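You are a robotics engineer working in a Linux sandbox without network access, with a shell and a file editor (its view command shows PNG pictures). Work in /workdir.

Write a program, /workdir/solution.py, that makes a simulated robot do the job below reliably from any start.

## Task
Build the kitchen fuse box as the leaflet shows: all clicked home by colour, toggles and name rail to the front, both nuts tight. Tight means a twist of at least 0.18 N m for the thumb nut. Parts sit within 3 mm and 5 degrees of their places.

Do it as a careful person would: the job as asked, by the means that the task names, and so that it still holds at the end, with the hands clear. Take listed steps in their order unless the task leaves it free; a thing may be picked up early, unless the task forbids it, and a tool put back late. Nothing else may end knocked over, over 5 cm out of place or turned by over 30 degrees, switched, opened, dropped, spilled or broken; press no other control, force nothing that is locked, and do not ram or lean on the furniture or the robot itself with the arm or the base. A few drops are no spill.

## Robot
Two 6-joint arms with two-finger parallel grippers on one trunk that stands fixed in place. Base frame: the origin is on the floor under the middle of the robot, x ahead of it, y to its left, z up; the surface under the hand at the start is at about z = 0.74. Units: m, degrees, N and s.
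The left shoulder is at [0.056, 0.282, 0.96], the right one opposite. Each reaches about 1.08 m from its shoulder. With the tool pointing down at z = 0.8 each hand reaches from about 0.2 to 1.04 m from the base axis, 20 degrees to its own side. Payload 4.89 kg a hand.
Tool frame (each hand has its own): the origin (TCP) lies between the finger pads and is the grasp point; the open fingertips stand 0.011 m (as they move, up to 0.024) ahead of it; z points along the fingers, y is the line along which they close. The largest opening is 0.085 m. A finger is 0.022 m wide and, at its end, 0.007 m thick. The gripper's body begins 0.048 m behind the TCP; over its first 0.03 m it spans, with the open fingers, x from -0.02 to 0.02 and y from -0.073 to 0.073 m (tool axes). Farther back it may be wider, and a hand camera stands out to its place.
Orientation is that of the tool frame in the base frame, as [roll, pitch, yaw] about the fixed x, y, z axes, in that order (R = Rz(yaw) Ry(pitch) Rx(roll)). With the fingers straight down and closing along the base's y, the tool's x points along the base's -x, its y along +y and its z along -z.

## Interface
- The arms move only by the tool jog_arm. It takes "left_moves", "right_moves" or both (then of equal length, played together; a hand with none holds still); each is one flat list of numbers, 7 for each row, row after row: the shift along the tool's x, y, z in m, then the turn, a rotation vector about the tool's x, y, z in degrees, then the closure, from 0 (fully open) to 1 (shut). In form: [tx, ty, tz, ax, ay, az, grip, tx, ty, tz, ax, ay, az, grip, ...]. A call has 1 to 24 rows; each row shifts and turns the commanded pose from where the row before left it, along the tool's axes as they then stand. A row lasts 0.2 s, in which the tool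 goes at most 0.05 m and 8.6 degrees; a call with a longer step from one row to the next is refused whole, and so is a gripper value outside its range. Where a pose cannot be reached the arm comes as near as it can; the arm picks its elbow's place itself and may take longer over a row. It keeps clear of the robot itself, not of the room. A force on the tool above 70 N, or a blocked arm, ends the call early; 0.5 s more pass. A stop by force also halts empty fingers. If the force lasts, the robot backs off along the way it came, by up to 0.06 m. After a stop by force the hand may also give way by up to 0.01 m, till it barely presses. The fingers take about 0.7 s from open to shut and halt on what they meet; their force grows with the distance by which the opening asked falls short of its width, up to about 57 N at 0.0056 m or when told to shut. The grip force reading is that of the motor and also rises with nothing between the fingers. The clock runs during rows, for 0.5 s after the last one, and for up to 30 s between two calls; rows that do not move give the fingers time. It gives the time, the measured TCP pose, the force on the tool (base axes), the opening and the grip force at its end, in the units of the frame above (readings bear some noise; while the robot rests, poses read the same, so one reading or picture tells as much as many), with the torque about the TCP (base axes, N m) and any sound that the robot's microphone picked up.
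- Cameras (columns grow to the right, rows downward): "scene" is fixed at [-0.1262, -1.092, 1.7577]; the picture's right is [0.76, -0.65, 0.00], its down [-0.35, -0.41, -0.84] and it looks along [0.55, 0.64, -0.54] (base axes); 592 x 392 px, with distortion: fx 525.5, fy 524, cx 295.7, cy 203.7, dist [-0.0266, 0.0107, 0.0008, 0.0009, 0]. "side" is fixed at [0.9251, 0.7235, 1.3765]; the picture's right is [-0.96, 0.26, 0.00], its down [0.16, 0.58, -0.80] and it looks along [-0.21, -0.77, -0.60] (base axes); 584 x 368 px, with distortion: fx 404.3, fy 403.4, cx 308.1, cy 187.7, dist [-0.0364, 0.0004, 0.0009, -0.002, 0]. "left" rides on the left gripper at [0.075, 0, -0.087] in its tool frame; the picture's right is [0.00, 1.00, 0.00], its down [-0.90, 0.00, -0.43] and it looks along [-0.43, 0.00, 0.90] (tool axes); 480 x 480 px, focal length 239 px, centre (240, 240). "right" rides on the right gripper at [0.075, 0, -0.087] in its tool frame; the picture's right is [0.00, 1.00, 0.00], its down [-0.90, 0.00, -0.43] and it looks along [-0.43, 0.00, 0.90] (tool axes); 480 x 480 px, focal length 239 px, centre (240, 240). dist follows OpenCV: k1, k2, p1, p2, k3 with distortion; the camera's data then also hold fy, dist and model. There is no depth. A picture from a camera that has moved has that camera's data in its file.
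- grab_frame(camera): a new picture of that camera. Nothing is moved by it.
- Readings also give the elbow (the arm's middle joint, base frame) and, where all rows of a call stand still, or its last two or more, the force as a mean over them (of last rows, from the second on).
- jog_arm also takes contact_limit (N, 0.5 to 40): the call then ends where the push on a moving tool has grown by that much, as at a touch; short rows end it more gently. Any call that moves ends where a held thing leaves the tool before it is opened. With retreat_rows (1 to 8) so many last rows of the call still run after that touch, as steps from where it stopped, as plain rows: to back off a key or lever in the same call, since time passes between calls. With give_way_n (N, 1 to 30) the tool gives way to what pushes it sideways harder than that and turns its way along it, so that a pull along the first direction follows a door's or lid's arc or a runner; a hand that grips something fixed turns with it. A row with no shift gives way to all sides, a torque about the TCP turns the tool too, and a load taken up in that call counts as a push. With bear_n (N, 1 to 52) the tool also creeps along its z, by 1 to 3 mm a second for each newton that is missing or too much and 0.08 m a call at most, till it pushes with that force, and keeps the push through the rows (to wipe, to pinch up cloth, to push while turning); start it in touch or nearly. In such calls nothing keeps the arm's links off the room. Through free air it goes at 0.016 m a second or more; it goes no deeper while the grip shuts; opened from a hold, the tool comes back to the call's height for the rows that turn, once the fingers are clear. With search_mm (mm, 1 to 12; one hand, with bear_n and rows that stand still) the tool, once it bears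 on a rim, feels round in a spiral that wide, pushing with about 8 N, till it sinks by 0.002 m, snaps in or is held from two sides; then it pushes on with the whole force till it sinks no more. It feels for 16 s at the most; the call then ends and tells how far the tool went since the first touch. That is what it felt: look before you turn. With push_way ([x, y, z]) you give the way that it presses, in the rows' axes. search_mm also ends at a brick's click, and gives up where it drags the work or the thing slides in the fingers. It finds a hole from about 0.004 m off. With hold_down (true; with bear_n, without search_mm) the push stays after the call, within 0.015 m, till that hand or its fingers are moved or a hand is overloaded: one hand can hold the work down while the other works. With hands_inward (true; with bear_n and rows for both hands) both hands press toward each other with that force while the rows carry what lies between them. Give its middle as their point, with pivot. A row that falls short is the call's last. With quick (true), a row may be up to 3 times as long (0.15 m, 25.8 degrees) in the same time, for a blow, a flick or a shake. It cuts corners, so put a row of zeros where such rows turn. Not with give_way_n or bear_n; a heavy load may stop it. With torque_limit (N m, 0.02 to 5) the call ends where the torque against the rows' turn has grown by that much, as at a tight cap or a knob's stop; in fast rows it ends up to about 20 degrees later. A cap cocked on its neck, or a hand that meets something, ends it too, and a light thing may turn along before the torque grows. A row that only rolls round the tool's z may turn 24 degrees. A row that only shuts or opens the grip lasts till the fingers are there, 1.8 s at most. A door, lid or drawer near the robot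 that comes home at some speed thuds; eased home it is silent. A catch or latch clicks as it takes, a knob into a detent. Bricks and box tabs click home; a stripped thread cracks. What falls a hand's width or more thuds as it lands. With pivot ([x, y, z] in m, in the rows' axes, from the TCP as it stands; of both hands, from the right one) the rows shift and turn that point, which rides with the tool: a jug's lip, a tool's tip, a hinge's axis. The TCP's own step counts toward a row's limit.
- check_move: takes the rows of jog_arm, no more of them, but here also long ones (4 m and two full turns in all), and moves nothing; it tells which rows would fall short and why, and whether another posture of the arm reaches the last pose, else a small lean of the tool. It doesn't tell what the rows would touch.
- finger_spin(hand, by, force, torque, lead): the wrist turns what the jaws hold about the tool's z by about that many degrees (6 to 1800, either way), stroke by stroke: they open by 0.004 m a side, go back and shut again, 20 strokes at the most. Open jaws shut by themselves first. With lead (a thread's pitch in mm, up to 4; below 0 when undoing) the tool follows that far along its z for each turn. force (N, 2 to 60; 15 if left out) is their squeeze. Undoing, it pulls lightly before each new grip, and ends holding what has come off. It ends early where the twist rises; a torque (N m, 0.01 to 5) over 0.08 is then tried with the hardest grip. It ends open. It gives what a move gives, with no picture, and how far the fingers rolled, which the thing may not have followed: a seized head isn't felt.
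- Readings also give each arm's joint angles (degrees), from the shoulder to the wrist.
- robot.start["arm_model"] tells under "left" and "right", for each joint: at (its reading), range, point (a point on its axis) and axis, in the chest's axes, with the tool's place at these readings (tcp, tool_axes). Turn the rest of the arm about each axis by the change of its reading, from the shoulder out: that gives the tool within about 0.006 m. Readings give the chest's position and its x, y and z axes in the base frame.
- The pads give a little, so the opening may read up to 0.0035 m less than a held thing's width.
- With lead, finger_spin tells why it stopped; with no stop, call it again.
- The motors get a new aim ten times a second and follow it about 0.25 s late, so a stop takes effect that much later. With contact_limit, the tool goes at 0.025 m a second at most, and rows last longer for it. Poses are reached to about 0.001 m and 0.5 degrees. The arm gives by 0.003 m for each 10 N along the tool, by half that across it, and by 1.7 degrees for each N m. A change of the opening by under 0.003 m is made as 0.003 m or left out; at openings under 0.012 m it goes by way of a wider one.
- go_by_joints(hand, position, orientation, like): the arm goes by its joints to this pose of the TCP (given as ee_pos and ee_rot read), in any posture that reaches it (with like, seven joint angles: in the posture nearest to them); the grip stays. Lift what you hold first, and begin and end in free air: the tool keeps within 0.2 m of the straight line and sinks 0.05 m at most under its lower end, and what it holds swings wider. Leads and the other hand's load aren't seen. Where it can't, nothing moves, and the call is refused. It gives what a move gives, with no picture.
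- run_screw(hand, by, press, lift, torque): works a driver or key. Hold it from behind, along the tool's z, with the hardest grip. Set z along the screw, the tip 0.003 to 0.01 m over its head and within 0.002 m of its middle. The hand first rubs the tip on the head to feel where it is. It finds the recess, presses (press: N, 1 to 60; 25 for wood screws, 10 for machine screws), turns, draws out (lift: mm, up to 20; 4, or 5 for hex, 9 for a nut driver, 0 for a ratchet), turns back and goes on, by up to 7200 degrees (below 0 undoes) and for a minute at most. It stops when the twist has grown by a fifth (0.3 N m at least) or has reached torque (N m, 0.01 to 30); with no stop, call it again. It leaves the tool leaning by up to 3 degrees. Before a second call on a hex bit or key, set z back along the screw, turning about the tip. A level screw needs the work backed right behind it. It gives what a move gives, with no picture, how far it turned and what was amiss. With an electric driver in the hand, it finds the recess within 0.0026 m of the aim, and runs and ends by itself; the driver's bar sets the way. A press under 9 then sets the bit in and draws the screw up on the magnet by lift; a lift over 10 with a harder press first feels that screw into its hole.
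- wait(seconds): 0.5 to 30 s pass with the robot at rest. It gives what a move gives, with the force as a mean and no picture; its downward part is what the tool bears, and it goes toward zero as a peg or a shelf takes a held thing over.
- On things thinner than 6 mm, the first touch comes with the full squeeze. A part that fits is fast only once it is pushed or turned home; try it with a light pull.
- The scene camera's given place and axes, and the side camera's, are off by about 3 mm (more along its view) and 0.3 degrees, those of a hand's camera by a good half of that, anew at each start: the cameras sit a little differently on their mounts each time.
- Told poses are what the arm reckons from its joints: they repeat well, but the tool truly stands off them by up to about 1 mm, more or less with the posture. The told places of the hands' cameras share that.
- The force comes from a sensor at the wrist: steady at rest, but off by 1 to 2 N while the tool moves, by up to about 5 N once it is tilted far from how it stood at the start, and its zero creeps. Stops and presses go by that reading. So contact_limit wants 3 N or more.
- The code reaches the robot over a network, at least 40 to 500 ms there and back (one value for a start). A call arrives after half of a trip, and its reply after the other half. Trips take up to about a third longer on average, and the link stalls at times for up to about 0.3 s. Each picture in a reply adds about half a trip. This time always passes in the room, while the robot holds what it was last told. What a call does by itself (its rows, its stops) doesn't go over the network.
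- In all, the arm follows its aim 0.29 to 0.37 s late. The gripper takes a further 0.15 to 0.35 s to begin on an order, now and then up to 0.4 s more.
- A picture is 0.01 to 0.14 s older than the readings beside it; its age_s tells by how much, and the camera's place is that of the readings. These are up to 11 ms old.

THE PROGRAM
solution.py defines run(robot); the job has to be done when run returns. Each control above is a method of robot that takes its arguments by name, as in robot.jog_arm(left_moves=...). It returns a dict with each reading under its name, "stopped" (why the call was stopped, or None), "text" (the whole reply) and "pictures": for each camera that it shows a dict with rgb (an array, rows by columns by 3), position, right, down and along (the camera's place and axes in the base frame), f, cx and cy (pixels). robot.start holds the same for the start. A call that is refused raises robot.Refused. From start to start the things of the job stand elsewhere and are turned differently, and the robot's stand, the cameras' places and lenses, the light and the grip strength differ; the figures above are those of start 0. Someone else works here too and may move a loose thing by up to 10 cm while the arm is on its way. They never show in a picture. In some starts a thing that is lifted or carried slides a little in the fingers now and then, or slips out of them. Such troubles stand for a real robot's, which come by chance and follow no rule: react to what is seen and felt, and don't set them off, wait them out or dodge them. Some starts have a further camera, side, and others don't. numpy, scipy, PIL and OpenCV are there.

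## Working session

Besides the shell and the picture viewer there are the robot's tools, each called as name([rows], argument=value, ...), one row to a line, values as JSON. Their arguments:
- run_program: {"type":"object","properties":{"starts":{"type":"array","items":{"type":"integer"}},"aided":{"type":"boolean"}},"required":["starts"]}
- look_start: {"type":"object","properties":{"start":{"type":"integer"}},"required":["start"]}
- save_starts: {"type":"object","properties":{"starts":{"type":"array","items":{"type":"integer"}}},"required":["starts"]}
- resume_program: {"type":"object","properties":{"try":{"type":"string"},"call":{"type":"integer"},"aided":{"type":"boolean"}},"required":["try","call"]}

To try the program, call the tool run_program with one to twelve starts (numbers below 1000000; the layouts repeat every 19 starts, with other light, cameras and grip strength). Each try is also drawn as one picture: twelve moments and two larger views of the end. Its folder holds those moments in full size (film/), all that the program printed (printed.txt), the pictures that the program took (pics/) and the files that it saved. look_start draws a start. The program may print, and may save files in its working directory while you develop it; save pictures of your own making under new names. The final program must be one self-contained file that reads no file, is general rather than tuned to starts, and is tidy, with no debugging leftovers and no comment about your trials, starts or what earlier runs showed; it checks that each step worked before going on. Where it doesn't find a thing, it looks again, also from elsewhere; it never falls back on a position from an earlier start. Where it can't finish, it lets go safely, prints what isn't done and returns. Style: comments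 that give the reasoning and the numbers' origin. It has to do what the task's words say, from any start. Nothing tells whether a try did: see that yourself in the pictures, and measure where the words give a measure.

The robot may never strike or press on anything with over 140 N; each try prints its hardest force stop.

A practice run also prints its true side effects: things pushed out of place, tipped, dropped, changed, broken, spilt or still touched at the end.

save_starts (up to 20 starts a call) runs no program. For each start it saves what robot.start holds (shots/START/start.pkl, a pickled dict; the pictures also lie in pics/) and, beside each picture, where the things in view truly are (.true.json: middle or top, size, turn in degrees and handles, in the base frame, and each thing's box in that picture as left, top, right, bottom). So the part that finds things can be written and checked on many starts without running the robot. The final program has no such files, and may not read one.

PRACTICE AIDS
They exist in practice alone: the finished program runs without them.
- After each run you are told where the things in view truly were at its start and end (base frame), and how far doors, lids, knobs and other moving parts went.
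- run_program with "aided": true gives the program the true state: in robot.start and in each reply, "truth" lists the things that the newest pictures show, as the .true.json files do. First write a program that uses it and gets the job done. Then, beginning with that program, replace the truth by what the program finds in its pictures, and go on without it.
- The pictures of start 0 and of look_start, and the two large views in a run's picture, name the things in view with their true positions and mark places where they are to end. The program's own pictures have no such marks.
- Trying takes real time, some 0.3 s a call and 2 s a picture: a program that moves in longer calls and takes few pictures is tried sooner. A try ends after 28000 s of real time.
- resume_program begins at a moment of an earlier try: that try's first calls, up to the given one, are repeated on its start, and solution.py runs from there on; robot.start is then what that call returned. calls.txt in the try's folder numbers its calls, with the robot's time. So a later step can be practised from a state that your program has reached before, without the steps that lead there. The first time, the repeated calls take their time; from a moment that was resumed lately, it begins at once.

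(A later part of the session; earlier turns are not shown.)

run_program(starts=[209,211,213,227,218,216,212,221,222,210,225,223], aided=true)

```text
start 209: the program ran to its end; ended at 381 s after 154 calls; force stops 0; side effects: none; picture: runs/014_start209/film.png
truly, at the start (base frame, m): fuse box cover middle [0.845, 0.277, 0.787], turned -90.0 degrees; earth leakage switch middle [0.646, -0.197, 0.769], turned -78.0 degrees; hob breaker middle [0.835, -0.33, 0.787], turned -90.0 degrees; appliance breaker middle [0.705, -0.27, 0.787], turned -90.0 degrees; appliance breaker middle [0.835, -0.19, 0.787], turned -90.0 degrees; socket breaker middle [0.705, -0.375, 0.787], turned -90.0 degrees; socket breaker middle [0.835, -0.26, 0.787], turned -90.0 degrees; light breaker middle [0.705, -0.322, 0.787], turned -90.0 degrees; neutral bar middle [0.918, -0.034, 0.758], turned -159.0 degrees; earth bar middle [0.895, 0.025, 0.758], turned 158.0 degrees; comb busbar middle [0.676, 0.315, 0.774], turned -90.0 degrees; thumb nut middle [0.655, 0.19, 0.758], turned -90.0 degrees; thumb nut middle [0.716, 0.209, 0.758], turned 97.0 degrees; fuse box base middle [0.755, 0.0, 0.8], turned -90.0 degrees
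truly, at the end (base frame, m): fuse box cover middle [0.756, 0.001, 0.814], turned -91.0 degrees; earth leakage switch middle [0.646, -0.197, 0.769], turned -82.0 degrees; hob breaker middle [0.835, -0.33, 0.787], turned -90.0 degrees; appliance breaker middle [0.705, -0.27, 0.787], turned -90.0 degrees; appliance breaker middle [0.835, -0.19, 0.787], turned -90.0 degrees; socket breaker middle [0.705, -0.375, 0.787], turned -90.0 degrees; socket breaker middle [0.835, -0.26, 0.787], turned -90.0 degrees; light breaker middle [0.705, -0.322, 0.787], turned -90.0 degrees; neutral bar middle [0.918, -0.034, 0.758], turned -159.0 degrees; earth bar middle [0.895, 0.025, 0.758], turned 158.0 degrees; comb busbar middle [0.676, 0.315, 0.774], turned -90.0 degrees; thumb nut middle [0.756, 0.1, 0.845], turned -96.0 degrees; thumb nut middle [0.755, -0.1, 0.851], turned 134.0 degrees
Trying again: things round the thumb nut are not as they were seen
Trying again: things round the thumb nut are not as they were seen
Trying again: the thumb nut has left the fingers
The fuse box is built.

start 211: the program ran to its end; ended at 641 s after 212 calls; force stops 0; side effects: fb nut1 is still touched; picture: runs/014_start211/film.png
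truly, at the start (base frame, m): fuse box cover middle [0.745, 0.227, 0.787], turned -90.0 degrees; earth leakage switch middle [0.605, -0.25, 0.787], turned -90.0 degrees; hob breaker middle [0.735, -0.38, 0.787], turned -90.0 degrees; appliance breaker middle [0.605, -0.32, 0.787], turned -90.0 degrees; appliance breaker middle [0.735, -0.24, 0.787], turned -90.0 degrees; socket breaker middle [0.605, -0.425, 0.787], turned -90.0 degrees; socket breaker middle [0.735, -0.31, 0.787], turned -90.0 degrees; light breaker middle [0.605, -0.372, 0.787], turned -90.0 degrees; neutral bar middle [0.81, -0.11, 0.762], turned -96.0 degrees; earth bar middle [0.798, 0.071, 0.758], turned -13.0 degrees; comb busbar middle [0.576, 0.265, 0.774], turned -90.0 degrees; thumb nut middle [0.555, 0.14, 0.758], turned -90.0 degrees; thumb nut middle [0.615, 0.14, 0.758], turned -90.0 degrees; fuse box base middle [0.655, -0.05, 0.8], turned -90.0 degrees; wiring board middle [0.685, -0.05, 0.756], turned -90.0 degrees
truly, at the end (base frame, m): fuse box cover middle [0.655, -0.052, 0.814], turned -91.0 degrees; earth leakage switch middle [0.605, -0.25, 0.787], turned -90.0 degrees; hob breaker middle [0.735, -0.38, 0.787], turned -90.0 degrees; appliance breaker middle [0.605, -0.32, 0.787], turned -90.0 degrees; appliance breaker middle [0.735, -0.24, 0.787], turned -90.0 degrees; socket breaker middle [0.605, -0.425, 0.787], turned -90.0 degrees; socket breaker middle [0.735, -0.31, 0.787], turned -90.0 degrees; light breaker middle [0.605, -0.372, 0.787], turned -90.0 degrees; neutral bar middle [0.81, -0.11, 0.762], turned -96.0 degrees; earth bar middle [0.798, 0.071, 0.758], turned -13.0 degrees; comb busbar middle [0.576, 0.265, 0.774], turned -90.0 degrees; thumb nut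 middle [0.653, -0.151, 0.845], turned 113.0 degrees; thumb nut middle [0.655, 0.052, 0.872], turned -45.0 degrees; fuse box base middle [0.654, -0.051, 0.8], turned -91.0 degrees; wiring board middle [0.685, -0.05, 0.756], turned -90.0 degrees; fuse box leaflet middle [0.992, -0.031, 0.873], turned -97.0 degrees
Trying again: the cover has left the fingers
Trying again: the thumb nut has left the fingers
Trying again: the nut has to be turned over
Trying again: the thumb nut has left the fingers
Trying again: things round the thumb nut are not as they were seen
Trying again: things round the thumb nut are not as they were seen
Trying again: things round the thumb nut are not as they were seen
dev limit

start 213: the program ran to its end; ended at 346 s after 137 calls; force stops 0; side effects: none; picture: runs/014_start213/film.png
truly, at the start (base frame, m): fuse box cover middle [0.895, 0.227, 0.787], turned -90.0 degrees; earth leakage switch middle [0.661, -0.361, 0.769], turned -177.0 degrees; hob breaker middle [0.885, -0.38, 0.787], turned -90.0 degrees; appliance breaker middle [0.755, -0.32, 0.787], turned -90.0 degrees; appliance breaker middle [0.885, -0.24, 0.787], turned -90.0 degrees; socket breaker middle [0.755, -0.425, 0.787], turned -90.0 degrees; socket breaker middle [0.885, -0.31, 0.787], turned -90.0 degrees; light breaker middle [0.755, -0.372, 0.787], turned -90.0 degrees; neutral bar middle [0.925, -0.084, 0.758], turned -106.0 degrees; earth bar middle [0.931, 0.031, 0.758], turned 63.0 degrees; comb busbar middle [0.726, 0.265, 0.774], turned -90.0 degrees; thumb nut middle [0.705, 0.14, 0.758], turned -90.0 degrees; thumb nut middle [0.765, 0.14, 0.758], turned -90.0 degrees; fuse box base middle [0.805, -0.05, 0.8], turned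 -90.0 degrees
truly, at the end (base frame, m): fuse box cover middle [0.805, -0.052, 0.814], turned -91.0 degrees; earth leakage switch middle [0.661, -0.361, 0.769], turned -177.0 degrees; hob breaker middle [0.885, -0.38, 0.787], turned -90.0 degrees; appliance breaker middle [0.755, -0.32, 0.787], turned -90.0 degrees; appliance breaker middle [0.885, -0.24, 0.787], turned -90.0 degrees; socket breaker middle [0.755, -0.425, 0.787], turned -90.0 degrees; socket breaker middle [0.885, -0.31, 0.787], turned -90.0 degrees; light breaker middle [0.755, -0.372, 0.787], turned -90.0 degrees; neutral bar middle [0.925, -0.084, 0.758], turned -106.0 degrees; earth bar middle [0.931, 0.031, 0.758], turned 63.0 degrees; comb busbar middle [0.726, 0.265, 0.774], turned -90.0 degrees; thumb nut middle [0.804, -0.151, 0.851], turned -96.0 degrees; thumb nut middle [0.805, 0.049, 0.845], turned -93.0 degrees
Trying again: the thumb nut has left the fingers
Trying again: the thumb nut has left the fingers
The fuse box is built.

start 227: the program ran to its end; ended at 394 s after 177 calls; force stops 0; side effects: none; picture: runs/014_start227/film.png
truly, at the start (base frame, m): fuse box cover middle [0.945, 0.227, 0.787], turned -90.0 degrees; earth leakage switch middle [0.818, -0.25, 0.769], turned 176.0 degrees; hob breaker middle [0.935, -0.38, 0.787], turned -90.0 degrees; appliance breaker middle [0.805, -0.32, 0.787], turned -90.0 degrees; appliance breaker middle [0.935, -0.24, 0.787], turned -90.0 degrees; socket breaker middle [0.805, -0.425, 0.787], turned -90.0 degrees; socket breaker middle [0.935, -0.31, 0.787], turned -90.0 degrees; light breaker middle [0.805, -0.372, 0.787], turned -90.0 degrees; neutral bar middle [1.017, -0.064, 0.758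], turned -172.0 degrees; earth bar middle [1.037, 0.027, 0.758], turned -82.0 degrees; comb busbar middle [0.776, 0.265, 0.774], turned -90.0 degrees; thumb nut middle [0.755, 0.14, 0.758], turned -90.0 degrees; thumb nut middle [0.829, 0.139, 0.758], turned 36.0 degrees; fuse box base middle [0.855, -0.05, 0.8], turned -90.0 degrees; wiring board middle [0.885, -0.05, 0.756], turned -90.0 degrees
truly, at the end (base frame, m): fuse box cover middle [0.624, -0.319, 0.776], turned -90.0 degrees; earth leakage switch middle [0.855, 0.004, 0.814], turned -90.0 degrees; hob breaker middle [0.935, -0.38, 0.787], turned -90.0 degrees; appliance breaker middle [0.805, -0.32, 0.787], turned -90.0 degrees; appliance breaker middle [0.935, -0.24, 0.787], turned -90.0 degrees; socket breaker middle [0.805, -0.425, 0.787], turned -90.0 degrees; socket breaker middle [0.935, -0.31, 0.787], turned -90.0 degrees; light breaker middle [0.805, -0.372, 0.787], turned -90.0 degrees; neutral bar middle [0.914, -0.005, 0.788], turned -90.0 degrees; earth bar middle [0.914, -0.095, 0.788], turned -90.0 degrees; comb busbar middle [0.776, 0.265, 0.774], turned -90.0 degrees; thumb nut middle [0.755, 0.14, 0.758], turned -90.0 degrees; thumb nut middle [0.829, 0.139, 0.758], turned 36.0 degrees
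Trying again: things round the neutral bar are not as they were seen
Trying again: the earth leakage switch has left the fingers
The fuse box is built.

start 218: the program ran to its end; ended at 359 s after 161 calls; force stops 0; side effects: none; picture: runs/014_start218/film.png
truly, at the start (base frame, m): fuse box cover middle [0.945, 0.177, 0.787], turned -90.0 degrees; earth leakage switch middle [0.747, -0.269, 0.769], turned 84.0 degrees; hob breaker middle [0.935, -0.43, 0.787], turned -90.0 degrees; appliance breaker middle [0.805, -0.37, 0.787], turned -90.0 degrees; appliance breaker middle [0.935, -0.29, 0.787], turned -90.0 degrees; socket breaker middle [0.805, -0.475, 0.787], turned -90.0 degrees; socket breaker middle [0.935, -0.36, 0.787], turned -90.0 degrees; light breaker middle [0.805, -0.422, 0.787], turned -90.0 degrees; neutral bar middle [0.989, -0.259, 0.758], turned -2.0 degrees; earth bar middle [1.044, -0.067, 0.758], turned 118.0 degrees; comb busbar middle [0.776, 0.215, 0.774], turned -90.0 degrees; thumb nut middle [0.755, 0.09, 0.758], turned -90.0 degrees; thumb nut middle [0.815, 0.09, 0.758], turned -90.0 degrees
truly, at the end (base frame, m): fuse box cover middle [0.945, 0.177, 0.787], turned -90.0 degrees; earth leakage switch middle [0.855, -0.046, 0.814], turned -90.0 degrees; hob breaker middle [0.935, -0.43, 0.787], turned -90.0 degrees; appliance breaker middle [0.805, -0.37, 0.787], turned -90.0 degrees; appliance breaker middle [0.935, -0.29, 0.787], turned -90.0 degrees; socket breaker middle [0.805, -0.475, 0.787], turned -90.0 degrees; socket breaker middle [0.935, -0.36, 0.787], turned -90.0 degrees; light breaker middle [0.805, -0.422, 0.787], turned -90.0 degrees; neutral bar middle [0.914, -0.055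, 0.788], turned 90.0 degrees; earth bar middle [0.914, -0.145, 0.788], turned -90.0 degrees; comb busbar middle [0.776, 0.215, 0.774], turned -90.0 degrees; thumb nut middle [0.755, 0.09, 0.758], turned -90.0 degrees; thumb nut middle [0.815, 0.09, 0.758], turned -90.0 degrees
Trying again: the earth bar has left the fingers
Trying again: things round the earth bar are not as they were seen
Trying again: things round the earth bar are not as they were seen
Trying again: things round the earth bar are not as they were seen
Trying again: things round the earth bar are not as they were seen
The fuse box is built.

start 216: the program ran to its end; ended at 592 s after 212 calls; force stops 1, the hardest at 70 N; side effects: none; picture: runs/014_start216/film.png
truly, at the start (base frame, m): fuse box cover middle [0.895, 0.377, 0.787], turned -90.0 degrees; earth leakage switch middle [0.78, -0.095, 0.769], turned -161.0 degrees; hob breaker middle [0.885, -0.23, 0.787], turned -90.0 degrees; appliance breaker middle [0.755, -0.17, 0.787], turned -90.0 degrees; appliance breaker middle [0.885, -0.09, 0.787], turned -90.0 degrees; socket breaker middle [0.755, -0.275, 0.787], turned -90.0 degrees; socket breaker middle [0.885, -0.16, 0.787], turned -90.0 degrees; light breaker middle [0.755, -0.222, 0.787], turned -90.0 degrees; neutral bar middle [0.974, 0.02, 0.758], turned 161.0 degrees; earth bar middle [0.959, 0.217, 0.758], turned 169.0 degrees; comb busbar middle [0.726, 0.415, 0.774], turned -90.0 degrees; thumb nut middle [0.705, 0.29, 0.758], turned -90.0 degrees; thumb nut middle [0.765, 0.29, 0.758], turned -90.0 degrees; fuse box base middle [0.805, 0.1, 0.8], turned -90.0 degrees; wiring board middle [0.835, 0.1, 0.756], turned -90.0 degrees
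truly, at the end (base frame, m): fuse box cover middle [0.895, 0.377, 0.787], turned -90.0 degrees; earth leakage switch middle [0.78, -0.095, 0.769], turned -161.0 degrees; hob breaker middle [0.885, -0.23, 0.787], turned -90.0 degrees; appliance breaker middle [0.755, -0.17, 0.787], turned -90.0 degrees; appliance breaker middle [0.885, -0.09, 0.787], turned -90.0 degrees; socket breaker middle [0.755, -0.275, 0.787], turned -90.0 degrees; socket breaker middle [0.885, -0.16, 0.787], turned -90.0 degrees; light breaker middle [0.755, -0.222, 0.787], turned -90.0 degrees; neutral bar middle [0.86, 0.166, 0.788], turned -88.0 degrees; earth bar middle [0.833, 0.161, 0.784], turned -85.0 degrees; comb busbar middle [0.726, 0.415, 0.774], turned -90.0 degrees; thumb nut middle [0.705, 0.29, 0.758], turned -90.0 degrees; thumb nut middle [0.765, 0.29, 0.758], turned -90.0 degrees
Trying again: the neutral bar has left the fingers
Trying again: the earth bar has left the fingers
Trying again: things round the earth bar are not as they were seen
Trying again: the fingers have missed the earth bar
Trying again: the fingers have missed the earth bar
Not done: the earth bar cannot be found. Still to fit: earth bar, earth leakage switch, yellow breaker, blue breaker, blue breaker, grey breaker, grey breaker, red breaker, busbar, cover, thumb nut, thumb nut.

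start 212: the program ran to its end; ended at 641 s after 292 calls; force stops 0; side effects: none; picture: runs/014_start212/film.png
truly, at the start (base frame, m): fuse box cover middle [0.845, 0.227, 0.787], turned -90.0 degrees; earth leakage switch middle [0.705, -0.25, 0.787], turned -90.0 degrees; hob breaker middle [0.835, -0.38, 0.787], turned -90.0 degrees; appliance breaker middle [0.705, -0.32, 0.787], turned -90.0 degrees; appliance breaker middle [0.835, -0.24, 0.787], turned -90.0 degrees; socket breaker middle [0.705, -0.425, 0.787], turned -90.0 degrees; socket breaker middle [0.835, -0.31, 0.787], turned -90.0 degrees; light breaker middle [0.705, -0.372, 0.787], turned -90.0 degrees; neutral bar middle [0.945, -0.126, 0.758], turned 97.0 degrees; earth bar middle [0.906, 0.055, 0.758], turned 92.0 degrees; comb busbar middle [0.676, 0.265, 0.774], turned -90.0 degrees; thumb nut middle [0.655, 0.14, 0.758], turned -90.0 degrees; thumb nut middle [0.731, 0.136, 0.758], turned -122.0 degrees; fuse box base middle [0.755, -0.05, 0.8], turned -90.0 degrees; wiring board middle [0.785, -0.05, 0.756], turned -90.0 degrees
truly, at the end (base frame, m): fuse box cover middle [0.845, 0.227, 0.787], turned -90.0 degrees; earth leakage switch middle [0.756, 0.004, 0.814], turned -90.0 degrees; hob breaker middle [0.756, -0.023, 0.814], turned -90.0 degrees; appliance breaker middle [0.531, 0.098, 0.776], turned -90.0 degrees; appliance breaker middle [0.648, -0.043, 0.801], turned -89.0 degrees; socket breaker middle [0.705, -0.425, 0.787], turned -90.0 degrees; socket breaker middle [0.835, -0.31, 0.787], turned -90.0 degrees; light breaker middle [0.705, -0.372, 0.787], turned -90.0 degrees; neutral bar middle [0.945, -0.126, 0.758], turned 97.0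 degrees; earth bar middle [0.906, 0.055, 0.758], turned 92.0 degrees; comb busbar middle [0.676, 0.265, 0.774], turned -90.0 degrees; thumb nut middle [0.655, 0.14, 0.758], turned -90.0 degrees; thumb nut middle [0.731, 0.136, 0.758], turned -122.0 degrees; fuse box base middle [0.756, -0.05, 0.8], turned -90.0 degrees; wiring board middle [0.785, -0.05, 0.756], turned -90.0 degrees
Trying again: the earth leakage switch has left the fingers
Trying again: the yellow breaker has left the fingers
Trying again: the blue breaker has left the fingers
Trying again: something is in the way of the blue breaker
Trying again: something is in the way of the blue breaker
Trying again: something is in the way of the blue breaker
Trying again: something is in the way of the blue breaker
Trying again: something is in the way of the blue breaker
Trying again: something is in the way of the blue breaker
Trying again: something is in the way of the blue breaker
Trying again: something is in the way of the blue breaker
Trying again: something is in the way of the blue breaker
dev limit

start 221: the program ran to its end; ended at 641 s after 289 calls; force stops 0; side effects: none; picture: runs/014_start221/film.png
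truly, at the start (base frame, m): fuse box cover middle [0.895, 0.327, 0.787], turned -90.0 degrees; earth leakage switch middle [0.755, -0.15, 0.787], turned -90.0 degrees; hob breaker middle [0.885, -0.28, 0.787], turned -90.0 degrees; appliance breaker middle [0.755, -0.22, 0.787], turned -90.0 degrees; appliance breaker middle [0.885, -0.14, 0.787], turned -90.0 degrees; socket breaker middle [0.755, -0.325, 0.787], turned -90.0 degrees; socket breaker middle [0.885, -0.21, 0.787], turned -90.0 degrees; light breaker middle [0.755, -0.272, 0.787], turned -90.0 degrees; neutral bar middle [0.962, 0.016, 0.758], turned -176.0 degrees; earth bar middle [0.681, 0.134, 0.758], turned 71.0 degrees; comb busbar middle [0.726, 0.365, 0.774], turned -90.0 degrees; thumb nut middle [0.705, 0.24, 0.758], turned -90.0 degrees; thumb nut middle [0.776, 0.242, 0.758], turned -16.0 degrees
truly, at the end (base frame, m): fuse box cover middle [0.895, 0.327, 0.787], turned -90.0 degrees; earth leakage switch middle [0.806, 0.104, 0.814], turned -90.0 degrees; hob breaker middle [0.806, 0.077, 0.814], turned -90.0 degrees; appliance breaker middle [0.806, 0.059, 0.814], turned -90.0 degrees; appliance breaker middle [0.806, 0.041, 0.814], turned -90.0 degrees; socket breaker middle [0.806, 0.023, 0.814], turned -90.0 degrees; socket breaker middle [0.806, 0.005, 0.814], turned -90.0 degrees; light breaker middle [0.755, -0.272, 0.787], turned -90.0 degrees; neutral bar middle [0.962, 0.016, 0.758], turned -176.0 degrees; earth bar middle [0.681, 0.134, 0.758], turned 71.0 degrees; comb busbar middle [0.726, 0.365, 0.774], turned -90.0 degrees; thumb nut middle [0.705, 0.24, 0.758], turned -90.0 degrees; thumb nut middle [0.776, 0.242, 0.758], turned -16.0 degrees; fuse box base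 middle [0.806, 0.05, 0.8], turned -90.0 degrees; wiring board middle [0.835, 0.05, 0.756], turned -90.0 degrees; fuse box leaflet middle [1.138, 0.056, 0.873], turned -87.0 degrees
Trying again: the yellow breaker has left the fingers
Trying again: things round the yellow breaker are not as they were seen
Trying again: the blue breaker has left the fingers
Trying again: the blue breaker has left the fingers
Trying again: the grey breaker has left the fingers
Trying again: the grey breaker has left the fingers
Trying again: the grey breaker has left the fingers
dev limit

start 222: the program ran to its end; ended at 642 s after 203 calls; force stops 0; side effects: none; picture: runs/014_start222/film.png
truly, at the start (base frame, m): fuse box cover middle [0.895, 0.277, 0.787], turned -90.0 degrees; earth leakage switch middle [0.755, -0.2, 0.787], turned -90.0 degrees; hob breaker middle [0.885, -0.33, 0.787], turned -90.0 degrees; appliance breaker middle [0.755, -0.27, 0.787], turned -90.0 degrees; appliance breaker middle [0.885, -0.19, 0.787], turned -90.0 degrees; socket breaker middle [0.755, -0.375, 0.787], turned -90.0 degrees; socket breaker middle [0.885, -0.26, 0.787], turned -90.0 degrees; light breaker middle [0.755, -0.322, 0.787], turned -90.0 degrees; neutral bar middle [0.957, -0.032, 0.758], turned 19.0 degrees; earth bar middle [0.952, 0.091, 0.758], turned 87.0 degrees; comb busbar middle [0.726, 0.315, 0.774], turned -90.0 degrees; thumb nut middle [0.705, 0.19, 0.758], turned -90.0 degrees; thumb nut middle [0.765, 0.174, 0.758], turned -74.0 degrees; fuse box base middle [0.805, 0.0, 0.8], turned -90.0 degrees
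truly, at the end (base frame, m): fuse box cover middle [0.895, 0.277, 0.787], turned -90.0 degrees; earth leakage switch middle [0.805, 0.054, 0.814], turned -90.0 degrees; hob breaker middle [0.805, 0.027, 0.814], turned -90.0 degrees; appliance breaker middle [0.753, -0.307, 0.77], turned -94.0 degrees; appliance breaker middle [0.736, -0.171, 0.787], turned -90.0 degrees; socket breaker middle [0.751, -0.405, 0.76], turned 7.0 degrees; socket breaker middle [0.885, -0.26, 0.787], turned -90.0 degrees; light breaker middle [0.752, -0.358, 0.771], turned -96.0 degrees; neutral bar middle [0.957, -0.032, 0.758], turned 19.0 degrees; earth bar middle [0.952, 0.091, 0.758], turned 87.0 degrees; comb busbar middle [0.726, 0.315, 0.774], turned -90.0 degrees; thumb nut middle [0.705, 0.19, 0.758], turned -90.0 degrees; thumb nut middle [0.765, 0.174, 0.758], turned -74.0 degrees; fuse box base middle [0.805, 0.0, 0.8], turned -90.0 degrees; wiring board middle [0.835, 0.0, 0.756], turned -90.0 degrees; fuse box leaflet middle [1.139, 0.012, 0.873], turned -90.0 degrees
Trying again: the earth leakage switch has left the fingers
Trying again: things round the earth leakage switch are not as they were seen
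Trying again: the yellow breaker has left the fingers
Trying again: the blue breaker has left the fingers
dev limit

start 210: the program ran to its end; ended at 502 s after 251 calls; force stops 0; side effects: none; picture: runs/014_start210/film.png
truly, at the start (base frame, m): fuse box cover middle [0.845, 0.327, 0.787], turned -90.0 degrees; earth leakage switch middle [0.685, -0.136, 0.769], turned -90.0 degrees; hob breaker middle [0.835, -0.28, 0.787], turned -90.0 degrees; appliance breaker middle [0.705, -0.22, 0.787], turned -90.0 degrees; appliance breaker middle [0.835, -0.14, 0.787], turned -90.0 degrees; socket breaker middle [0.705, -0.325, 0.787], turned -90.0 degrees; socket breaker middle [0.835, -0.21, 0.787], turned -90.0 degrees; light breaker middle [0.705, -0.272, 0.787], turned -90.0 degrees; neutral bar middle [0.899, -0.046, 0.758], turned -115.0 degrees; earth bar middle [0.948, 0.21, 0.758], turned 90.0 degrees; comb busbar middle [0.676, 0.365, 0.774], turned -90.0 degrees; thumb nut middle [0.655, 0.24, 0.758], turned -90.0 degrees; thumb nut middle [0.734, 0.249, 0.758], turned -112.0 degrees; fuse box base middle [0.755, 0.05, 0.8], turned -90.0 degrees; wiring board middle [0.785, 0.05, 0.756], turned -90.0 degrees
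truly, at the end (base frame, m): fuse box cover middle [0.755, 0.05, 0.814], turned -90.0 degrees; earth leakage switch middle [0.685, -0.136, 0.769], turned -92.0 degrees; hob breaker middle [0.835, -0.28, 0.787], turned -90.0 degrees; appliance breaker middle [0.705, -0.22, 0.787], turned -90.0 degrees; appliance breaker middle [0.835, -0.14, 0.787], turned -90.0 degrees; socket breaker middle [0.705, -0.325, 0.787], turned -90.0 degrees; socket breaker middle [0.835, -0.21, 0.787], turned -90.0 degrees; light breaker middle [0.705, -0.272, 0.787], turned -90.0 degrees; neutral bar middle [0.899, -0.046, 0.758], turned -115.0 degrees; earth bar middle [0.948, 0.21, 0.758], turned 90.0 degrees; comb busbar middle [0.532, 0.052, 0.747], turned -90.0 degrees; thumb nut middle [0.648, -0.009, 0.758], turned -84.0 degrees; thumb nut middle [0.755, 0.15, 0.851], turned -97.0 degrees; fuse box base middle [0.755, 0.05, 0.8], turned -90.0 degrees; wiring board middle [0.785, 0.05, 0.756], turned -90.0 degrees; fuse box leaflet middle [1.096, 0.067, 0.873], turned -93.0 degrees
Trying again: the busbar has left the fingers
Trying again: the busbar has left the fingers
Trying again: things round the busbar are not as they were seen
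Trying again: the cover has left the fingers
Trying again: the thumb nut has left the fingers
Trying again: the thumb nut has left the fingers
Trying again: the thumb nut has left the fingers
Trying again: the thumb nut has left the fingers
Trying again: things round the thumb nut are not as they were seen
Trying again: things round the thumb nut are not as they were seen
Trying again: things round the thumb nut are not as they were seen
Trying again: things round the thumb nut are not as they were seen
Trying again: things round the thumb nut are not as they were seen
Trying again: things round the thumb nut are not as they were seen
Trying again: things round the thumb nut are not as they were seen
dev limit

start 225: the program ran to its end; ended at 146 s after 64 calls; force stops 0; side effects: none; picture: runs/014_start225/film.png
truly, at the start (base frame, m): fuse box cover middle [0.745, 0.227, 0.787], turned -90.0 degrees; earth leakage switch middle [0.513, 0.019, 0.769], turned -175.0 degrees; hob breaker middle [0.735, -0.38, 0.787], turned -90.0 degrees; appliance breaker middle [0.605, -0.32, 0.787], turned -90.0 degrees; appliance breaker middle [0.735, -0.24, 0.787], turned -90.0 degrees; socket breaker middle [0.605, -0.425, 0.787], turned -90.0 degrees; socket breaker middle [0.735, -0.31, 0.787], turned -90.0 degrees; light breaker middle [0.605, -0.372, 0.787], turned -90.0 degrees; neutral bar middle [0.785, -0.143, 0.758], turned -82.0 degrees; earth bar middle [0.816, -0.008, 0.758], turned -141.0 degrees; comb busbar middle [0.576, 0.265, 0.774], turned -90.0 degrees; thumb nut middle [0.555, 0.14, 0.758], turned -90.0 degrees; thumb nut middle [0.615, 0.14, 0.758], turned -90.0 degrees; fuse box base middle [0.655, -0.05, 0.8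], turned -90.0 degrees; wiring board middle [0.685, -0.05, 0.756], turned -90.0 degrees
truly, at the end (base frame, m): fuse box cover middle [0.745, 0.227, 0.787], turned -90.0 degrees; earth leakage switch middle [0.513, 0.019, 0.769], turned -175.0 degrees; hob breaker middle [0.735, -0.38, 0.787], turned -90.0 degrees; appliance breaker middle [0.605, -0.32, 0.787], turned -90.0 degrees; appliance breaker middle [0.735, -0.24, 0.787], turned -90.0 degrees; socket breaker middle [0.605, -0.425, 0.787], turned -90.0 degrees; socket breaker middle [0.735, -0.31, 0.787], turned -90.0 degrees; light breaker middle [0.605, -0.372, 0.787], turned -90.0 degrees; neutral bar middle [0.785, -0.143, 0.758], turned -82.0 degrees; earth bar middle [0.816, -0.008, 0.758], turned -141.0 degrees; comb busbar middle [0.391, 0.179, 0.747], turned -74.0 degrees; thumb nut middle [0.555, 0.14, 0.758], turned -90.0 degrees; thumb nut middle [0.615, 0.14, 0.758], turned -90.0 degrees; fuse box base middle [0.655, -0.05, 0.8], turned -90.0 degrees; wiring board middle [0.685, -0.05, 0.756], turned -90.0 degrees
Trying again: the busbar has left the fingers
Trying again: things round the busbar are not as they were seen
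Trying again: things round the busbar are not as they were seen
Trying again: things round the busbar are not as they were seen
Trying again: things round the busbar are not as they were seen
Trying again: things round the busbar are not as they were seen
Trying again: things round the busbar are not as they were seen
Trying again: things round the busbar are not as they were seen
Trying again: things round the busbar are not as they were seen
Trying again: things round the busbar are not as they were seen
Trying again: things round the busbar are not as they were seen
Trying again: things round the busbar are not as they were seen
Trying again: things round the busbar are not as they were seen
Trying again: things round the busbar are not as they were seen
Trying again: things round the busbar are not as they were seen
dev limit

start 223: the program ran to its end; ended at 639 s after 185 calls; force stops 0; side effects: none; picture: runs/014_start223/film.png
truly, at the start (base frame, m): fuse box cover middle [0.795, 0.327, 0.787], turned -90.0 degrees; earth leakage switch middle [0.879, -0.266, 0.769], turned -83.0 degrees; hob breaker middle [0.785, -0.28, 0.787], turned -90.0 degrees; appliance breaker middle [0.655, -0.22, 0.787], turned -90.0 degrees; appliance breaker middle [0.785, -0.14, 0.787], turned -90.0 degrees; socket breaker middle [0.655, -0.325, 0.787], turned -90.0 degrees; socket breaker middle [0.785, -0.21, 0.787], turned -90.0 degrees; light breaker middle [0.655, -0.272, 0.787], turned -90.0 degrees; neutral bar middle [0.867, -0.146, 0.758], turned 119.0 degrees; earth bar middle [0.838, 0.104, 0.758], turned -111.0 degrees; comb busbar middle [0.626, 0.365, 0.774], turned -90.0 degrees; thumb nut middle [0.605, 0.24, 0.758], turned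 -90.0 degrees; thumb nut middle [0.665, 0.24, 0.758], turned -90.0 degrees; fuse box base middle [0.705, 0.05, 0.8], turned -90.0 degrees; wiring board middle [0.735, 0.05, 0.756], turned -90.0 degrees
truly, at the end (base frame, m): fuse box cover middle [0.795, 0.327, 0.787], turned -90.0 degrees; earth leakage switch middle [0.879, -0.266, 0.769], turned -83.0 degrees; hob breaker middle [0.785, -0.28, 0.787], turned -90.0 degrees; appliance breaker middle [0.655, -0.22, 0.787], turned -90.0 degrees; appliance breaker middle [0.785, -0.14, 0.787], turned -90.0 degrees; socket breaker middle [0.655, -0.325, 0.787], turned -90.0 degrees; socket breaker middle [0.785, -0.21, 0.787], turned -90.0 degrees; light breaker middle [0.655, -0.272, 0.787], turned -90.0 degrees; neutral bar middle [0.867, -0.146, 0.758], turned 119.0 degrees; earth bar middle [0.838, 0.104, 0.758], turned -111.0 degrees; comb busbar middle [0.562, 0.364, 0.752], turned -90.0 degrees; thumb nut middle [0.605, 0.24, 0.758], turned -90.0 degrees; thumb nut middle [0.665, 0.24, 0.758], turned -90.0 degrees; fuse box base middle [0.705, 0.05, 0.8], turned -90.0 degrees; wiring board middle [0.735, 0.05, 0.756], turned -90.0 degrees
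Trying again: the busbar has left the fingers
Trying again: something is in the way of the fingers
Trying again: something is in the way of the fingers
Trying again: something is in the way of the fingers
Trying again: something is in the way of the fingers
Trying again: the fingers have missed the busbar
Trying again: things round the busbar are not as they were seen
Trying again: the fingers have missed the busbar
Trying again: the fingers have missed the busbar
Trying again: the fingers have missed the busbar
Trying again: things round the busbar are not as they were seen
Trying again: the fingers have missed the busbar
Trying again: things round the busbar are not as they were seen
Trying again: things round the busbar are not as they were seen
Trying again: things round the busbar are not as they were seen
dev limit
```

```bash
cd /workdir; cat dev/lg.sh; dev/lg.sh 014_start209 0 999 'pic |box |held |carry|regrip|stroke' | cut -c1-230 | tail -60
```

```text
#!/bin/bash
# lg.sh run [from-t] [to-t] [grep -v pattern]
sed '/Traceback/,$d' /workdir/runs/$1/log.txt | awk -v a=${2:-0} -v b=${3:-9999} '$1>=a && $1<=b' | grep -Ev "${4:-XXXX}" | sed -E 's/ +/ /g; s/\[ /[/g; s/ \]/]/g; s/^ //; s/\.[0-9] c[0-9]+//; s/-0\.([] ])/0\1/g; s/([0-9])\.([] ])/\1\2/g; s/(\.[0-9])[0-9]([] ][^a-z0-9]|\])/\1\2/g; s/stopped in row//; s/; the commanded pose is now the measured one//' | cut -c1-170
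102 review thumb nut 0.34 1.0 [3.34 12.2 -0.1] [0 0 0]
102 review thumb nut 0.33 1.0 [6.16 1.47 0.0] [0.01 0 -0.0]
102 TROUBLE things round the thumb nut are not as they were seen
109 nuts [([2.0, -222.0, 3.0], 90)]
111 nuts [([2.0, -222.0, 3.0], 90)]
113 nuts [([2.0, -222.0, 3.0], 90)]
116 nuts [([2.0, -222.0, 3.0], 90)]
116 inspect [-315.3 -82.0] 4
116 found busbar 0.8 [-313.2 -77.73 25.2] up [-0.01 0.04 1]
116 found thumb nut 0.6 [-188.6 -98.42 7.4] up [0 0 1]
132 nuts [([2.0, -222.0, 3.0], 90)]
134 nuts [([2.0, -222.0, 3.0], 90)]
137 nuts [([2.0, -222.0, 3.0], 90)]
139 nuts [([2.0, -222.0, 3.0], 90)]
139 inspect [-187.9 -95.8] 4
151 nuts [([2.0, -222.0, 3.0], 90)]
153 nuts [([2.0, -222.0, 3.0], 90)]
156 nuts [([2.0, -222.0, 3.0], 90)]
158 nuts [([2.0, -222.0, 3.0], 90)]
158 inspect [-0.1 -225.0] 4
158 review earth leakage switch 0.69 1.0 [2.3 -1.11 0.0] [-0.0 -0.03 0.1]
158 found thumb nut 0.7 [1.8 -220.46 2.8] up [1 0 0]
158 plan thumb nut left seat (0, 0) cost 31 tests 2/506 room 6.0 6.0 zone 0 lean 0 0 w 27.0 43 37 tip [0 0 6.5]
164 nuts [([2.0, -222.0, 3.0], 90)]
164 review thumb nut 0.65 1.0 [-0.33 0.2 -0.4] [0.0 -0.01 0]
170 shut 26.9 [-0.1 0.23 0.8]
176 nuts [([2.0, -222.0, 3.0], 90)]
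180 nuts [([2.0, -222.0, 3.0], 90)]
183 contact [0.3 -0.01 10.0] [-1.07 0.82 0.1]
189 press 8 [2.1 -2.58 1.2] [-0.1 0.1 0] 
190 gap 4.97
285 STOP the twist at the wrist rose to the torque asked for
288 nuts [([2.0, -222.0, 3.0], 90)]
288 STEP thumb nut
288 plan thumb nut left put (0, 0) cost 92 tests 10/1452 room 2.2 2.7 zone 1 lean 50 40 w 27.0 43 37 tip [-2.92 0 9.7]
294 nuts [([2.0, -222.0, 3.0], 90)]
294 review thumb nut 0.30 1.0 [1.67 5.6 -0.2] [-0.05 0.02 2.1]
294 TROUBLE things round the thumb nut are not as they were seen
300 nuts [([2.0, -222.0, 3.0], 90)]
302 nuts [([2.0, -222.0, 3.0], 90)]
305 nuts [([2.0, -222.0, 3.0], 90)]
307 nuts [([2.0, -222.0, 3.0], 90)]
307 inspect [1.8 -220.4] 4
307 review blue breaker 0.64 0.7 [2.3 -1.2 -0.0] [-0.01 0.0 -0.2]
307 found thumb nut 0.7 [1.7 -220.51 2.7] up [1 0 0]
307 plan thumb nut left put (0, 0) cost 90 tests 2/1717 room 2.1 2.7 zone 1 lean 50 40 w 27.0 43 37 tip [-2.92 0 9.7]
314 nuts [([2.0, -222.0, 3.0], 90)]
314 review thumb nut 0.81 1.0 [-0.8 -0.4 -0.4] [-0.06 0.0 -0.5]
319 shut 26.9 [0.3 -0.8 -0.0]
321 DROP thumb nut [0 -220 23.9]
327 TROUBLE the thumb nut has left the fingers
338 inspect [0.0 -220.8] 4
338 found thumb nut 0.7 [-1.0 -257.8 -3.3] up [0 0 1]
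338 plan thumb nut left seat (0, 0) cost 33 tests 2/506 room 6.0 6.0 zone 0 lean 0 0 w 27.0 43 37 tip [0 0 6.5]
344 review thumb nut 0.70 1.0 [-0.0 -1.1 -0.3] [-0.01 0.01 0]
350 shut 26.0 [0.79 0.05 0.4]
369 contact [0.3 -0.29 6.0] [0.3 0.41 1.5]
370 press 8 [-0.3 0.11 6.1] [0.1 0 -0.1] 
371 gap 6.06
381 END cpu 57.88
```

```bash
cd /workdir; dev/lg.sh 014_start211 0 999 'pic |box |held |carry|regrip|stroke|review' | cut -c1-230 | tail -90
```

```text
21 found earth bar 0.6 [-120.9 141.54 7] up [0 1 0]
21 found thumb nut 0.6 [-189.5 -100.03 6.9] up [0 0 1]
26 found cover 0.8 [-277.16 89.45 36.5] up [0 0 1]
26 found busbar 0.6 [-315.5 -79.27 23.1] up [0 0 1]
26 plan cover right seat (0, 0) cost 34 tests 28/660 room 6.0 6.0 zone 0 lean 0 0 w 16.0 32 26 tip [14 -44 64]
38 shut 15.9 [-1.03 0.47 0.5]
46 TROUBLE the cover has left the fingers
59 inspect [1.1 -0.7] 4
100 inspect [-191.2 -100.9] 4
100 found thumb nut 0.7 [-190.2 -100.51 7.0] up [0 0 1]
100 found busbar 0.7 [-314.6 -79.76 23.2] up [0 0 1]
142 inspect [58 2.0] 4
142 found cover 0.8 [0.49 13.03 75.0] up [0 -0.18 0.9]
193 inspect [-317.3 -82.5] 4
193 found thumb nut 0.7 [-190.0 -40.57 7.3] up [0 0 1]
193 plan cover left seat (0, 0) cost 23 tests 6/872 room 6.0 6.0 zone 0 lean 11 0 w 16.0 32 26 tip [0 -44 64]
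212 shut 15.9 [-0.34 0.24 0.4]
229 contact [-0.43 0.73 0.1] [-0.24 0.46 0.1]
230 press 6 [0.3 -0.34 4.4] [0.1 -0.1 -0.1] 
231 press 12 [-3.24 1.86 14.2] [0.1 -0.2 -0.1] 
233 gap 0.16
236 cover 0.8 [1.15 0.65 0.8] [0.0 -0.0 -0.2]
236 STEP thumb nut
236 plan thumb nut left put (0, 0) cost 171 tests 6/671 room 1.8 3.6 zone 1 lean 50 40 w 27.0 43 37 tip [-2.5 0 3.8]
250 shut 26.8 [-2.04 1.2 -0.2]
254 TROUBLE the thumb nut has left the fingers
258 nuts [([-122.0, -202.0, -4.0], 180)]
260 nuts [([-122.0, -202.0, -4.0], 180)]
263 nuts [([-122.0, -202.0, -4.0], 180)]
265 nuts [([-122.0, -202.0, -4.0], 180)]
265 inspect [-99.3 -159.9] 4
265 found thumb nut 0.7 [-121.0 -203.1 -3.7] up [0 0 1]
265 plan thumb nut left seat (0, 0) cost 32 tests 2/530 room 6.0 6.0 zone 0 lean 0 0 w 27.0 43 37 tip [0 0 6.5]
272 nuts [([-122.0, -202.0, -4.0], 180)]
279 shut 26.4 [-0.43 0.31 0.1]
289 nuts [([101.0, -1.0, 122.0], 180)]
293 nuts [([100.0, -2.0, 114.0], 180)]
300 contact [-0.2 -0.16 10.3] [0.09 0.0 -0.3]
308 press 8 [0.1 -0.35 0] [0.3 -0.2 0] 
309 gap -0.83
311 TROUBLE the nut has to be turned over
319 put [-0.17 0.7 -0.4] [-0.6 -0.1 0.3]
322 plan thumb nut left put (-10, 0) cost 172 tests 2/62 room 1.5 3.6 zone 1 lean 30 60 w 27.0 43 37 tip [0.03 0 6.9]
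335 shut 26.8 [-1.3 0.76 0.0]
344 put [0.63 0.1 -1.6] [0.5 -1.1 0.9]
347 plan thumb nut left put (0, 0) cost 97 tests 7/1164 room 3.6 1.7 zone 1 lean 40 50 w 27.0 43 37 tip [-2.5 0 10.1]
353 nuts [([-1.0, -224.0, 3.0], 90)]
360 shut 26.4 [-1.28 1.29 0.9]
370 put [0.0 -0.1 -0.6] [-0.5 -0.1 1.2]
373 plan thumb nut left seat (0, 0) cost 39 tests 2/506 room 6.0 6.0 zone 0 lean 0 0 w 27.0 43 37 tip [0 0 6.5]
387 shut 26.0 [-0.47 0.53 0.4]
410 contact [-0.04 0.01 10.3] [-0.71 0.93 1.4]
420 press 8 [-2.1 -0.57 0.6] [0 0 0] 
421 gap 5.59
519 STOP the twist at the wrist rose to the torque asked for
522 STEP thumb nut
522 plan thumb nut left seat (0, 0) cost 31 tests 2/506 room 6.0 6.0 zone 0 lean 0 0 w 27.0 43 37 tip [0 0 6.5]
533 shut 26.8 [-0.5 0.16 0.4]
535 DROP thumb nut [-100.3 -0.77 121.6]
539 HEARD ['heard: thud']
539 TROUBLE the thumb nut has left the fingers
541 nuts [([-214.0, -59.0, 14.0], 90)]
544 nuts [([-214.0, -59.0, 14.0], 90)]
546 nuts [([-214.0, -59.0, 14.0], 90)]
549 nuts [([-214.0, -59.0, 14.0], 90)]
549 inspect [-100.1 -1.2] 4
564 nuts [([-214.0, -59.0, 14.0], 90)]
567 nuts [([-214.0, -59.0, 14.0], 90)]
570 nuts [([-214.0, -59.0, 14.0], 90)]
573 nuts [([-214.0, -59.0, 14.0], 90)]
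573 inspect [-212.8 -58.0] 4
584 nuts [([-214.0, -59.0, 14.0], 90)]
584 found thumb nut 0.5 [-213.1 -57.95 13.1] up [1 0 0]
584 plan thumb nut left put (0, 0) cost 104 tests 3/546 room 1.8 2.7 zone 1 lean 50 40 w 27.0 43 37 tip [-2.92 0 9.7]
588 nuts [([-214.0, -59.0, 14.0], 90)]
588 TROUBLE things round the thumb nut are not as they were seen
588 plan thumb nut left put (0, 0) cost 106 tests 2/794 room 1.6 2.7 zone 1 lean 50 40 w 27.0 36 37 tip [-2.92 0 9.7]
590 nuts [([-214.0, -59.0, 14.0], 90)]
590 TROUBLE things round the thumb nut are not as they were seen
590 plan thumb nut left put (0, 0) cost 124 tests 28/84472 room 1.3 6.0 zone 1 lean 0 0 w 27.0 36 37 tip [-3 0 3]
595 nuts [([-214.0, -59.0, 14.0], 90)]
595 TROUBLE things round the thumb nut are not as they were seen
595 plan thumb nut left put (0, 0) cost 107 tests 6/726 room 1.6 2.7 zone 1 lean 50 40 w 27.0 36 37 tip [-2.92 0 9.7]
599 nuts [([-214.0, -59.0, 14.0], 90)]
605 shut 26.0 [1.2 -0.77 1.3]
619 put [0.25 0.2 -0.1] [0.7 -0.5 0.8]
622 plan thumb nut left seat (0, 0) cost 32 tests 2/484 room 6.0 6.0 zone 0 lean 0 0 w 27.0 43 37 tip [0 0 6.5]
633 shut 26.0 [-0.47 0.21 0.4]
641 LIMIT
641 END cpu 252.17
```

```bash
cd /workdir; dev/lg.sh 014_start216 0 999 'pic |box |held |carry|regrip|stroke|press' | cut -c1-200 | tail -n +14
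```

```text
32 found thumb nut 0.7 [-189.2 -98.98 7] up [0 0 1]
32 found busbar 0.7 [-314.3 -77.76 23.1] up [0 0 1]
32 plan neutral bar left put (0, 0) cost 138 tests 34/13300 room 2.9 2.9 zone 2 lean 20 20 w 22.0 38 32 tip [-4.3 -0.32 11]
38 review neutral bar 0.76 1.0 [1.7 -1.4 -0.0] [0 0.01 0.2]
45 shut 22.1 [0.2 -0.0 -0.4]
46 DROP neutral bar [30 -10 72.3]
51 TROUBLE the neutral bar has left the fingers
64 inspect [27.2 -34.4] 4
64 review thumb nut 0.66 1.0 [2.3 -0.48 0] [0 0 0]
64 found neutral bar 0.6 [44.95 70.62 32.6] up [0 1 0]
64 plan neutral bar left put (0, 0) cost 109 tests 2/299 room 1.7 2.0 zone 1 lean 40 50 w 70.0 85.0 80 tip [0 1.65 10.3]
76 review neutral bar 0.64 0.9 [-1.4 -1.85 0.2] [0.03 0.0 -0.0]
82 shut 70.0 [1.51 0.8 -0.5]
95 put [-0.1 -0.26 1.3] [-1.3 1.7 2.1]
98 plan neutral bar left seat (0, 0) cost 21 tests 94/2076 room 6.0 4.6 zone 0 lean 0 0 w 14.0 30 24 tip [0 0 10.5]
103 review neutral bar 0.58 1.0 [0.8 -0.63 0] [0.0 -0.01 0.2]
109 shut 14.0 [0.46 0.66 0.7]
128 contact [0.0 -0.49 4.9] [0.17 0.45 1.6]
141 gap -0.39
143 STEP earth bar
143 plan earth bar left put (-10, 0) cost 117 tests 41/26491 room 4.5 4.6 zone 1 lean 10 10 w 70.0 85.0 80 tip [0 -0.54 9.0]
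148 review earth bar 0.75 1.0 [1.87 0.05 0.0] [0.01 0 0.0]
154 shut 72.0 [0.17 0.43 1.6]
156 DROP earth bar [-78.2 -17.19 126.1]
161 TROUBLE the earth bar has left the fingers
172 inspect [-67.1 -66.5] 4
172 found earth bar 0.6 [-28.5 39.25 38.0] up [-0.05 0.6 -0.8]
172 plan earth bar left put (0, 0) cost 157 tests 15/153469 room 2.2 1.6 zone 1 lean 14 40 w 70.0 85.0 80 tip [0 1.65 7.6]
200 review earth bar 0.58 1.0 [0.9 -2.0 -2.7] [6.1 -7.05 2.7]
200 TROUBLE things round the earth bar are not as they were seen
200 plan earth bar left put (0, 0) cost 149 tests 18/132230 room 3.9 1.6 zone 1 lean 7 40 w 70.0 85.0 80 tip [0 1.65 7.6]
205 review earth bar 0.59 1.0 [0.5 -0.6 -1.5] [-0.8 -2.8 -0.1]
213 shut 0.0 [-0.3 -5.52 11.0]
213 TROUBLE the fingers have missed the earth bar
223 inspect [-26.87 41.7] 4
223 found earth bar 0.5 [-45.2 32.92 33.1] up [0.01 1 -0.0]
223 found earth bar 0.6 [-45.22 38.64 34.4] up [0.07 0.7 -0.6]
223 plan earth bar left put (0, 0) cost 156 tests 39/97904 room 1.8 4.1 zone 1 lean 11 30 w 70.0 85.0 80 tip [0 2.65 7.4]
249 review earth bar 0.50 1.0 [-0.1 -0.2 -0.3] [0.1 -0.8 -0.0]
257 STOP  1 (left hand): the force on the tool passed its limit at 70 N (the readings are from after the stop)
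257 shut 15.7 [-0.4 -0.29 2.4]
257 TROUBLE the fingers have missed the earth bar
269 inspect [-44.89 38.1] 4
303 review earth leakage switch 0.77 0.9 [1.8 -1.82 0.0] [0 -0.0 -0.5]
303 review blue breaker 0.69 0.9 [1.3 -1.54 0.0] [0 -0.0 -0.3]
303 review blue breaker 0.69 1.0 [1.2 -1.2 -0.0] [-0.0 -0.0 -0.1]
307 review grey breaker 0.77 1.0 [0.7 -1.73 0.1] [0.02 0.0 -0.1]
329 review earth leakage switch 0.77 0.9 [-1.68 0.7 -0.0] [-0.05 0.02 0.2]
332 review thumb nut 0.71 1.0 [-1.6 -0.32 0.0] [-0.02 0.01 0]
343 inspect [250 15] 4
361 inspect [0 50] 4
395 inspect [-250 25] 4
395 review cover 0.91 0.9 [1.6 -0.66 0.3] [-0.0 -0.0 -0.1]
419 inspect [-270 -90] 4
440 inspect [0 -130] 4
472 inspect [250 -130] 4
500 inspect [200 130] 4
528 inspect [-130 150] 4
560 inspect [200 -270] 4
579 inspect [-200 -270] 4
```

```bash
cd /workdir; dev/lg.sh 014_start212 180 400 'pic |carry|regrip|stroke|press' | cut -c1-200 | head -90
```

```text
180 box 0.75 0.7 [0.0 -1.05 0.5] [0 0.01 0.0]
180 held 0.49 other 0.51 moved [0.5 -0.1 -0.1] [-0.43 0.39 0.8] [-0.39 0.1 -0.0]
186 contact [0.35 0.09 1.9] [-0.11 0.61 0.7]
189 gap 0.7
192 STEP blue breaker
192 plan blue breaker right seat (0, 0) cost 20 tests 48/842 room 6.0 6.0 zone 0 lean 0 0 w 45.0 61 55 tip [8 0 46.5]
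196 review neutral bar 0.69 0.7 [-1.3 -0.7 -0.0] [0.01 0.0 -0.2]
196 review blue breaker 0.69 1.0 [-0.9 -0.2 -0.0] [-0.1 0.0 -0.0]
201 shut 44.7 [0.73 0.35 0.2]
203 DROP blue breaker [-4.9 -99.05 81.0]
212 TROUBLE the blue breaker has left the fingers
222 inspect [-5.2 -98.8] 4
222 found blue breaker 0.7 [-5.0 -108.61 50.4] up [0 0.43 0.9]
222 plan blue breaker right seat (0, 0) cost 22 tests 64/1014 room 6.0 6.0 zone 0 lean 0 0 w 45.0 61 55 tip [8 0 46.5]
255 review blue breaker 0.70 1.0 [0.32 0.03 0.0] [-0.06 0.0 -0.2]
261 shut 44.7 [0.1 -0.28 0.8]
269 box 0.75 0.8 [-0.0 -0.58 0.3] [-0.13 0.0 -0.1]
269 held 0.53 other 0.54 moved [-2.3 -0.7 -1.0] [-2.1 -1.0 -2.0] [1.0 -1.8 -0.0]
272 touch 27.5 [0.9 0.4 3.9]
273 touch 27.6 [1.3 -0.2 2.2]
273 TROUBLE something is in the way of the blue breaker
279 put [0.59 0.3 -0.4] [0.3 0.4 1.7]
292 inspect [-150.3 -224.4] 4
292 found blue breaker 0.7 [-151.2 -223.74 25.5] up [0 0 1]
292 plan blue breaker right seat (0, 0) cost 28 tests 12/1592 room 6.0 3.0 zone 0 lean 0 0 w 45.0 61 55 tip [4 0 48]
301 review blue breaker 0.62 1.0 [-0.69 0.0 -0.3] [-0.0 -0.0 -0.2]
308 shut 44.7 [0.69 0.33 0.7]
314 box 0.73 0.8 [-0.2 -0.79 0.1] [-0.11 0.0 -0.1]
314 held 0.30 other 0.52 moved [-0.3 -0.4 -0.5] [-2.3 -1.2 -3.0] [1.3 -1.42 0.0]
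316 touch 29.0 [1.3 0 3.8]
317 touch 28.9 [0.7 0.4 1.9]
317 TROUBLE something is in the way of the blue breaker
323 put [0.2 -0.11 0.2] [0.2 1 1.7]
339 inspect [-149.8 -224.7] 4
339 found blue breaker 0.7 [-150.7 -224.67 25.4] up [0 0 1]
339 plan blue breaker right seat (0, 0) cost 29 tests 48/1596 room 6.0 6.0 zone 0 lean 0 0 w 45.0 61 55 tip [8 0 48]
348 review blue breaker 0.59 1.0 [-0.9 -0.2 -0.0] [-0.07 0.01 0.0]
354 shut 44.7 [0.17 0.13 0.5]
361 box 0.74 0.8 [-0.1 -0.4 -0.0] [-0.13 0.1 -0.0]
361 held 0.34 other 0.54 moved [-0.52 0.0 -0.4] [-2.6 -0.7 -3.4] [0.7 -2.1 -0.0]
363 touch 29.4 [1 0.2 4.4]
364 touch 29.7 [1.4 0.2 2.3]
364 TROUBLE something is in the way of the blue breaker
370 put [0.1 -0.12 0.1] [0.5 0.2 0.8]
386 inspect [-149.8 -224.8] 4
386 found blue breaker 0.7 [-151.3 -224.52 25.6] up [0 0 1]
386 plan blue breaker right seat (0, 0) cost 27 tests 2/1592 room 6.0 3.0 zone 0 lean 0 0 w 45.0 61 55 tip [4 0 48]
396 review blue breaker 0.61 1.0 [-0.7 -0.2 -0.3] [-0.11 0.05 0.0]
```

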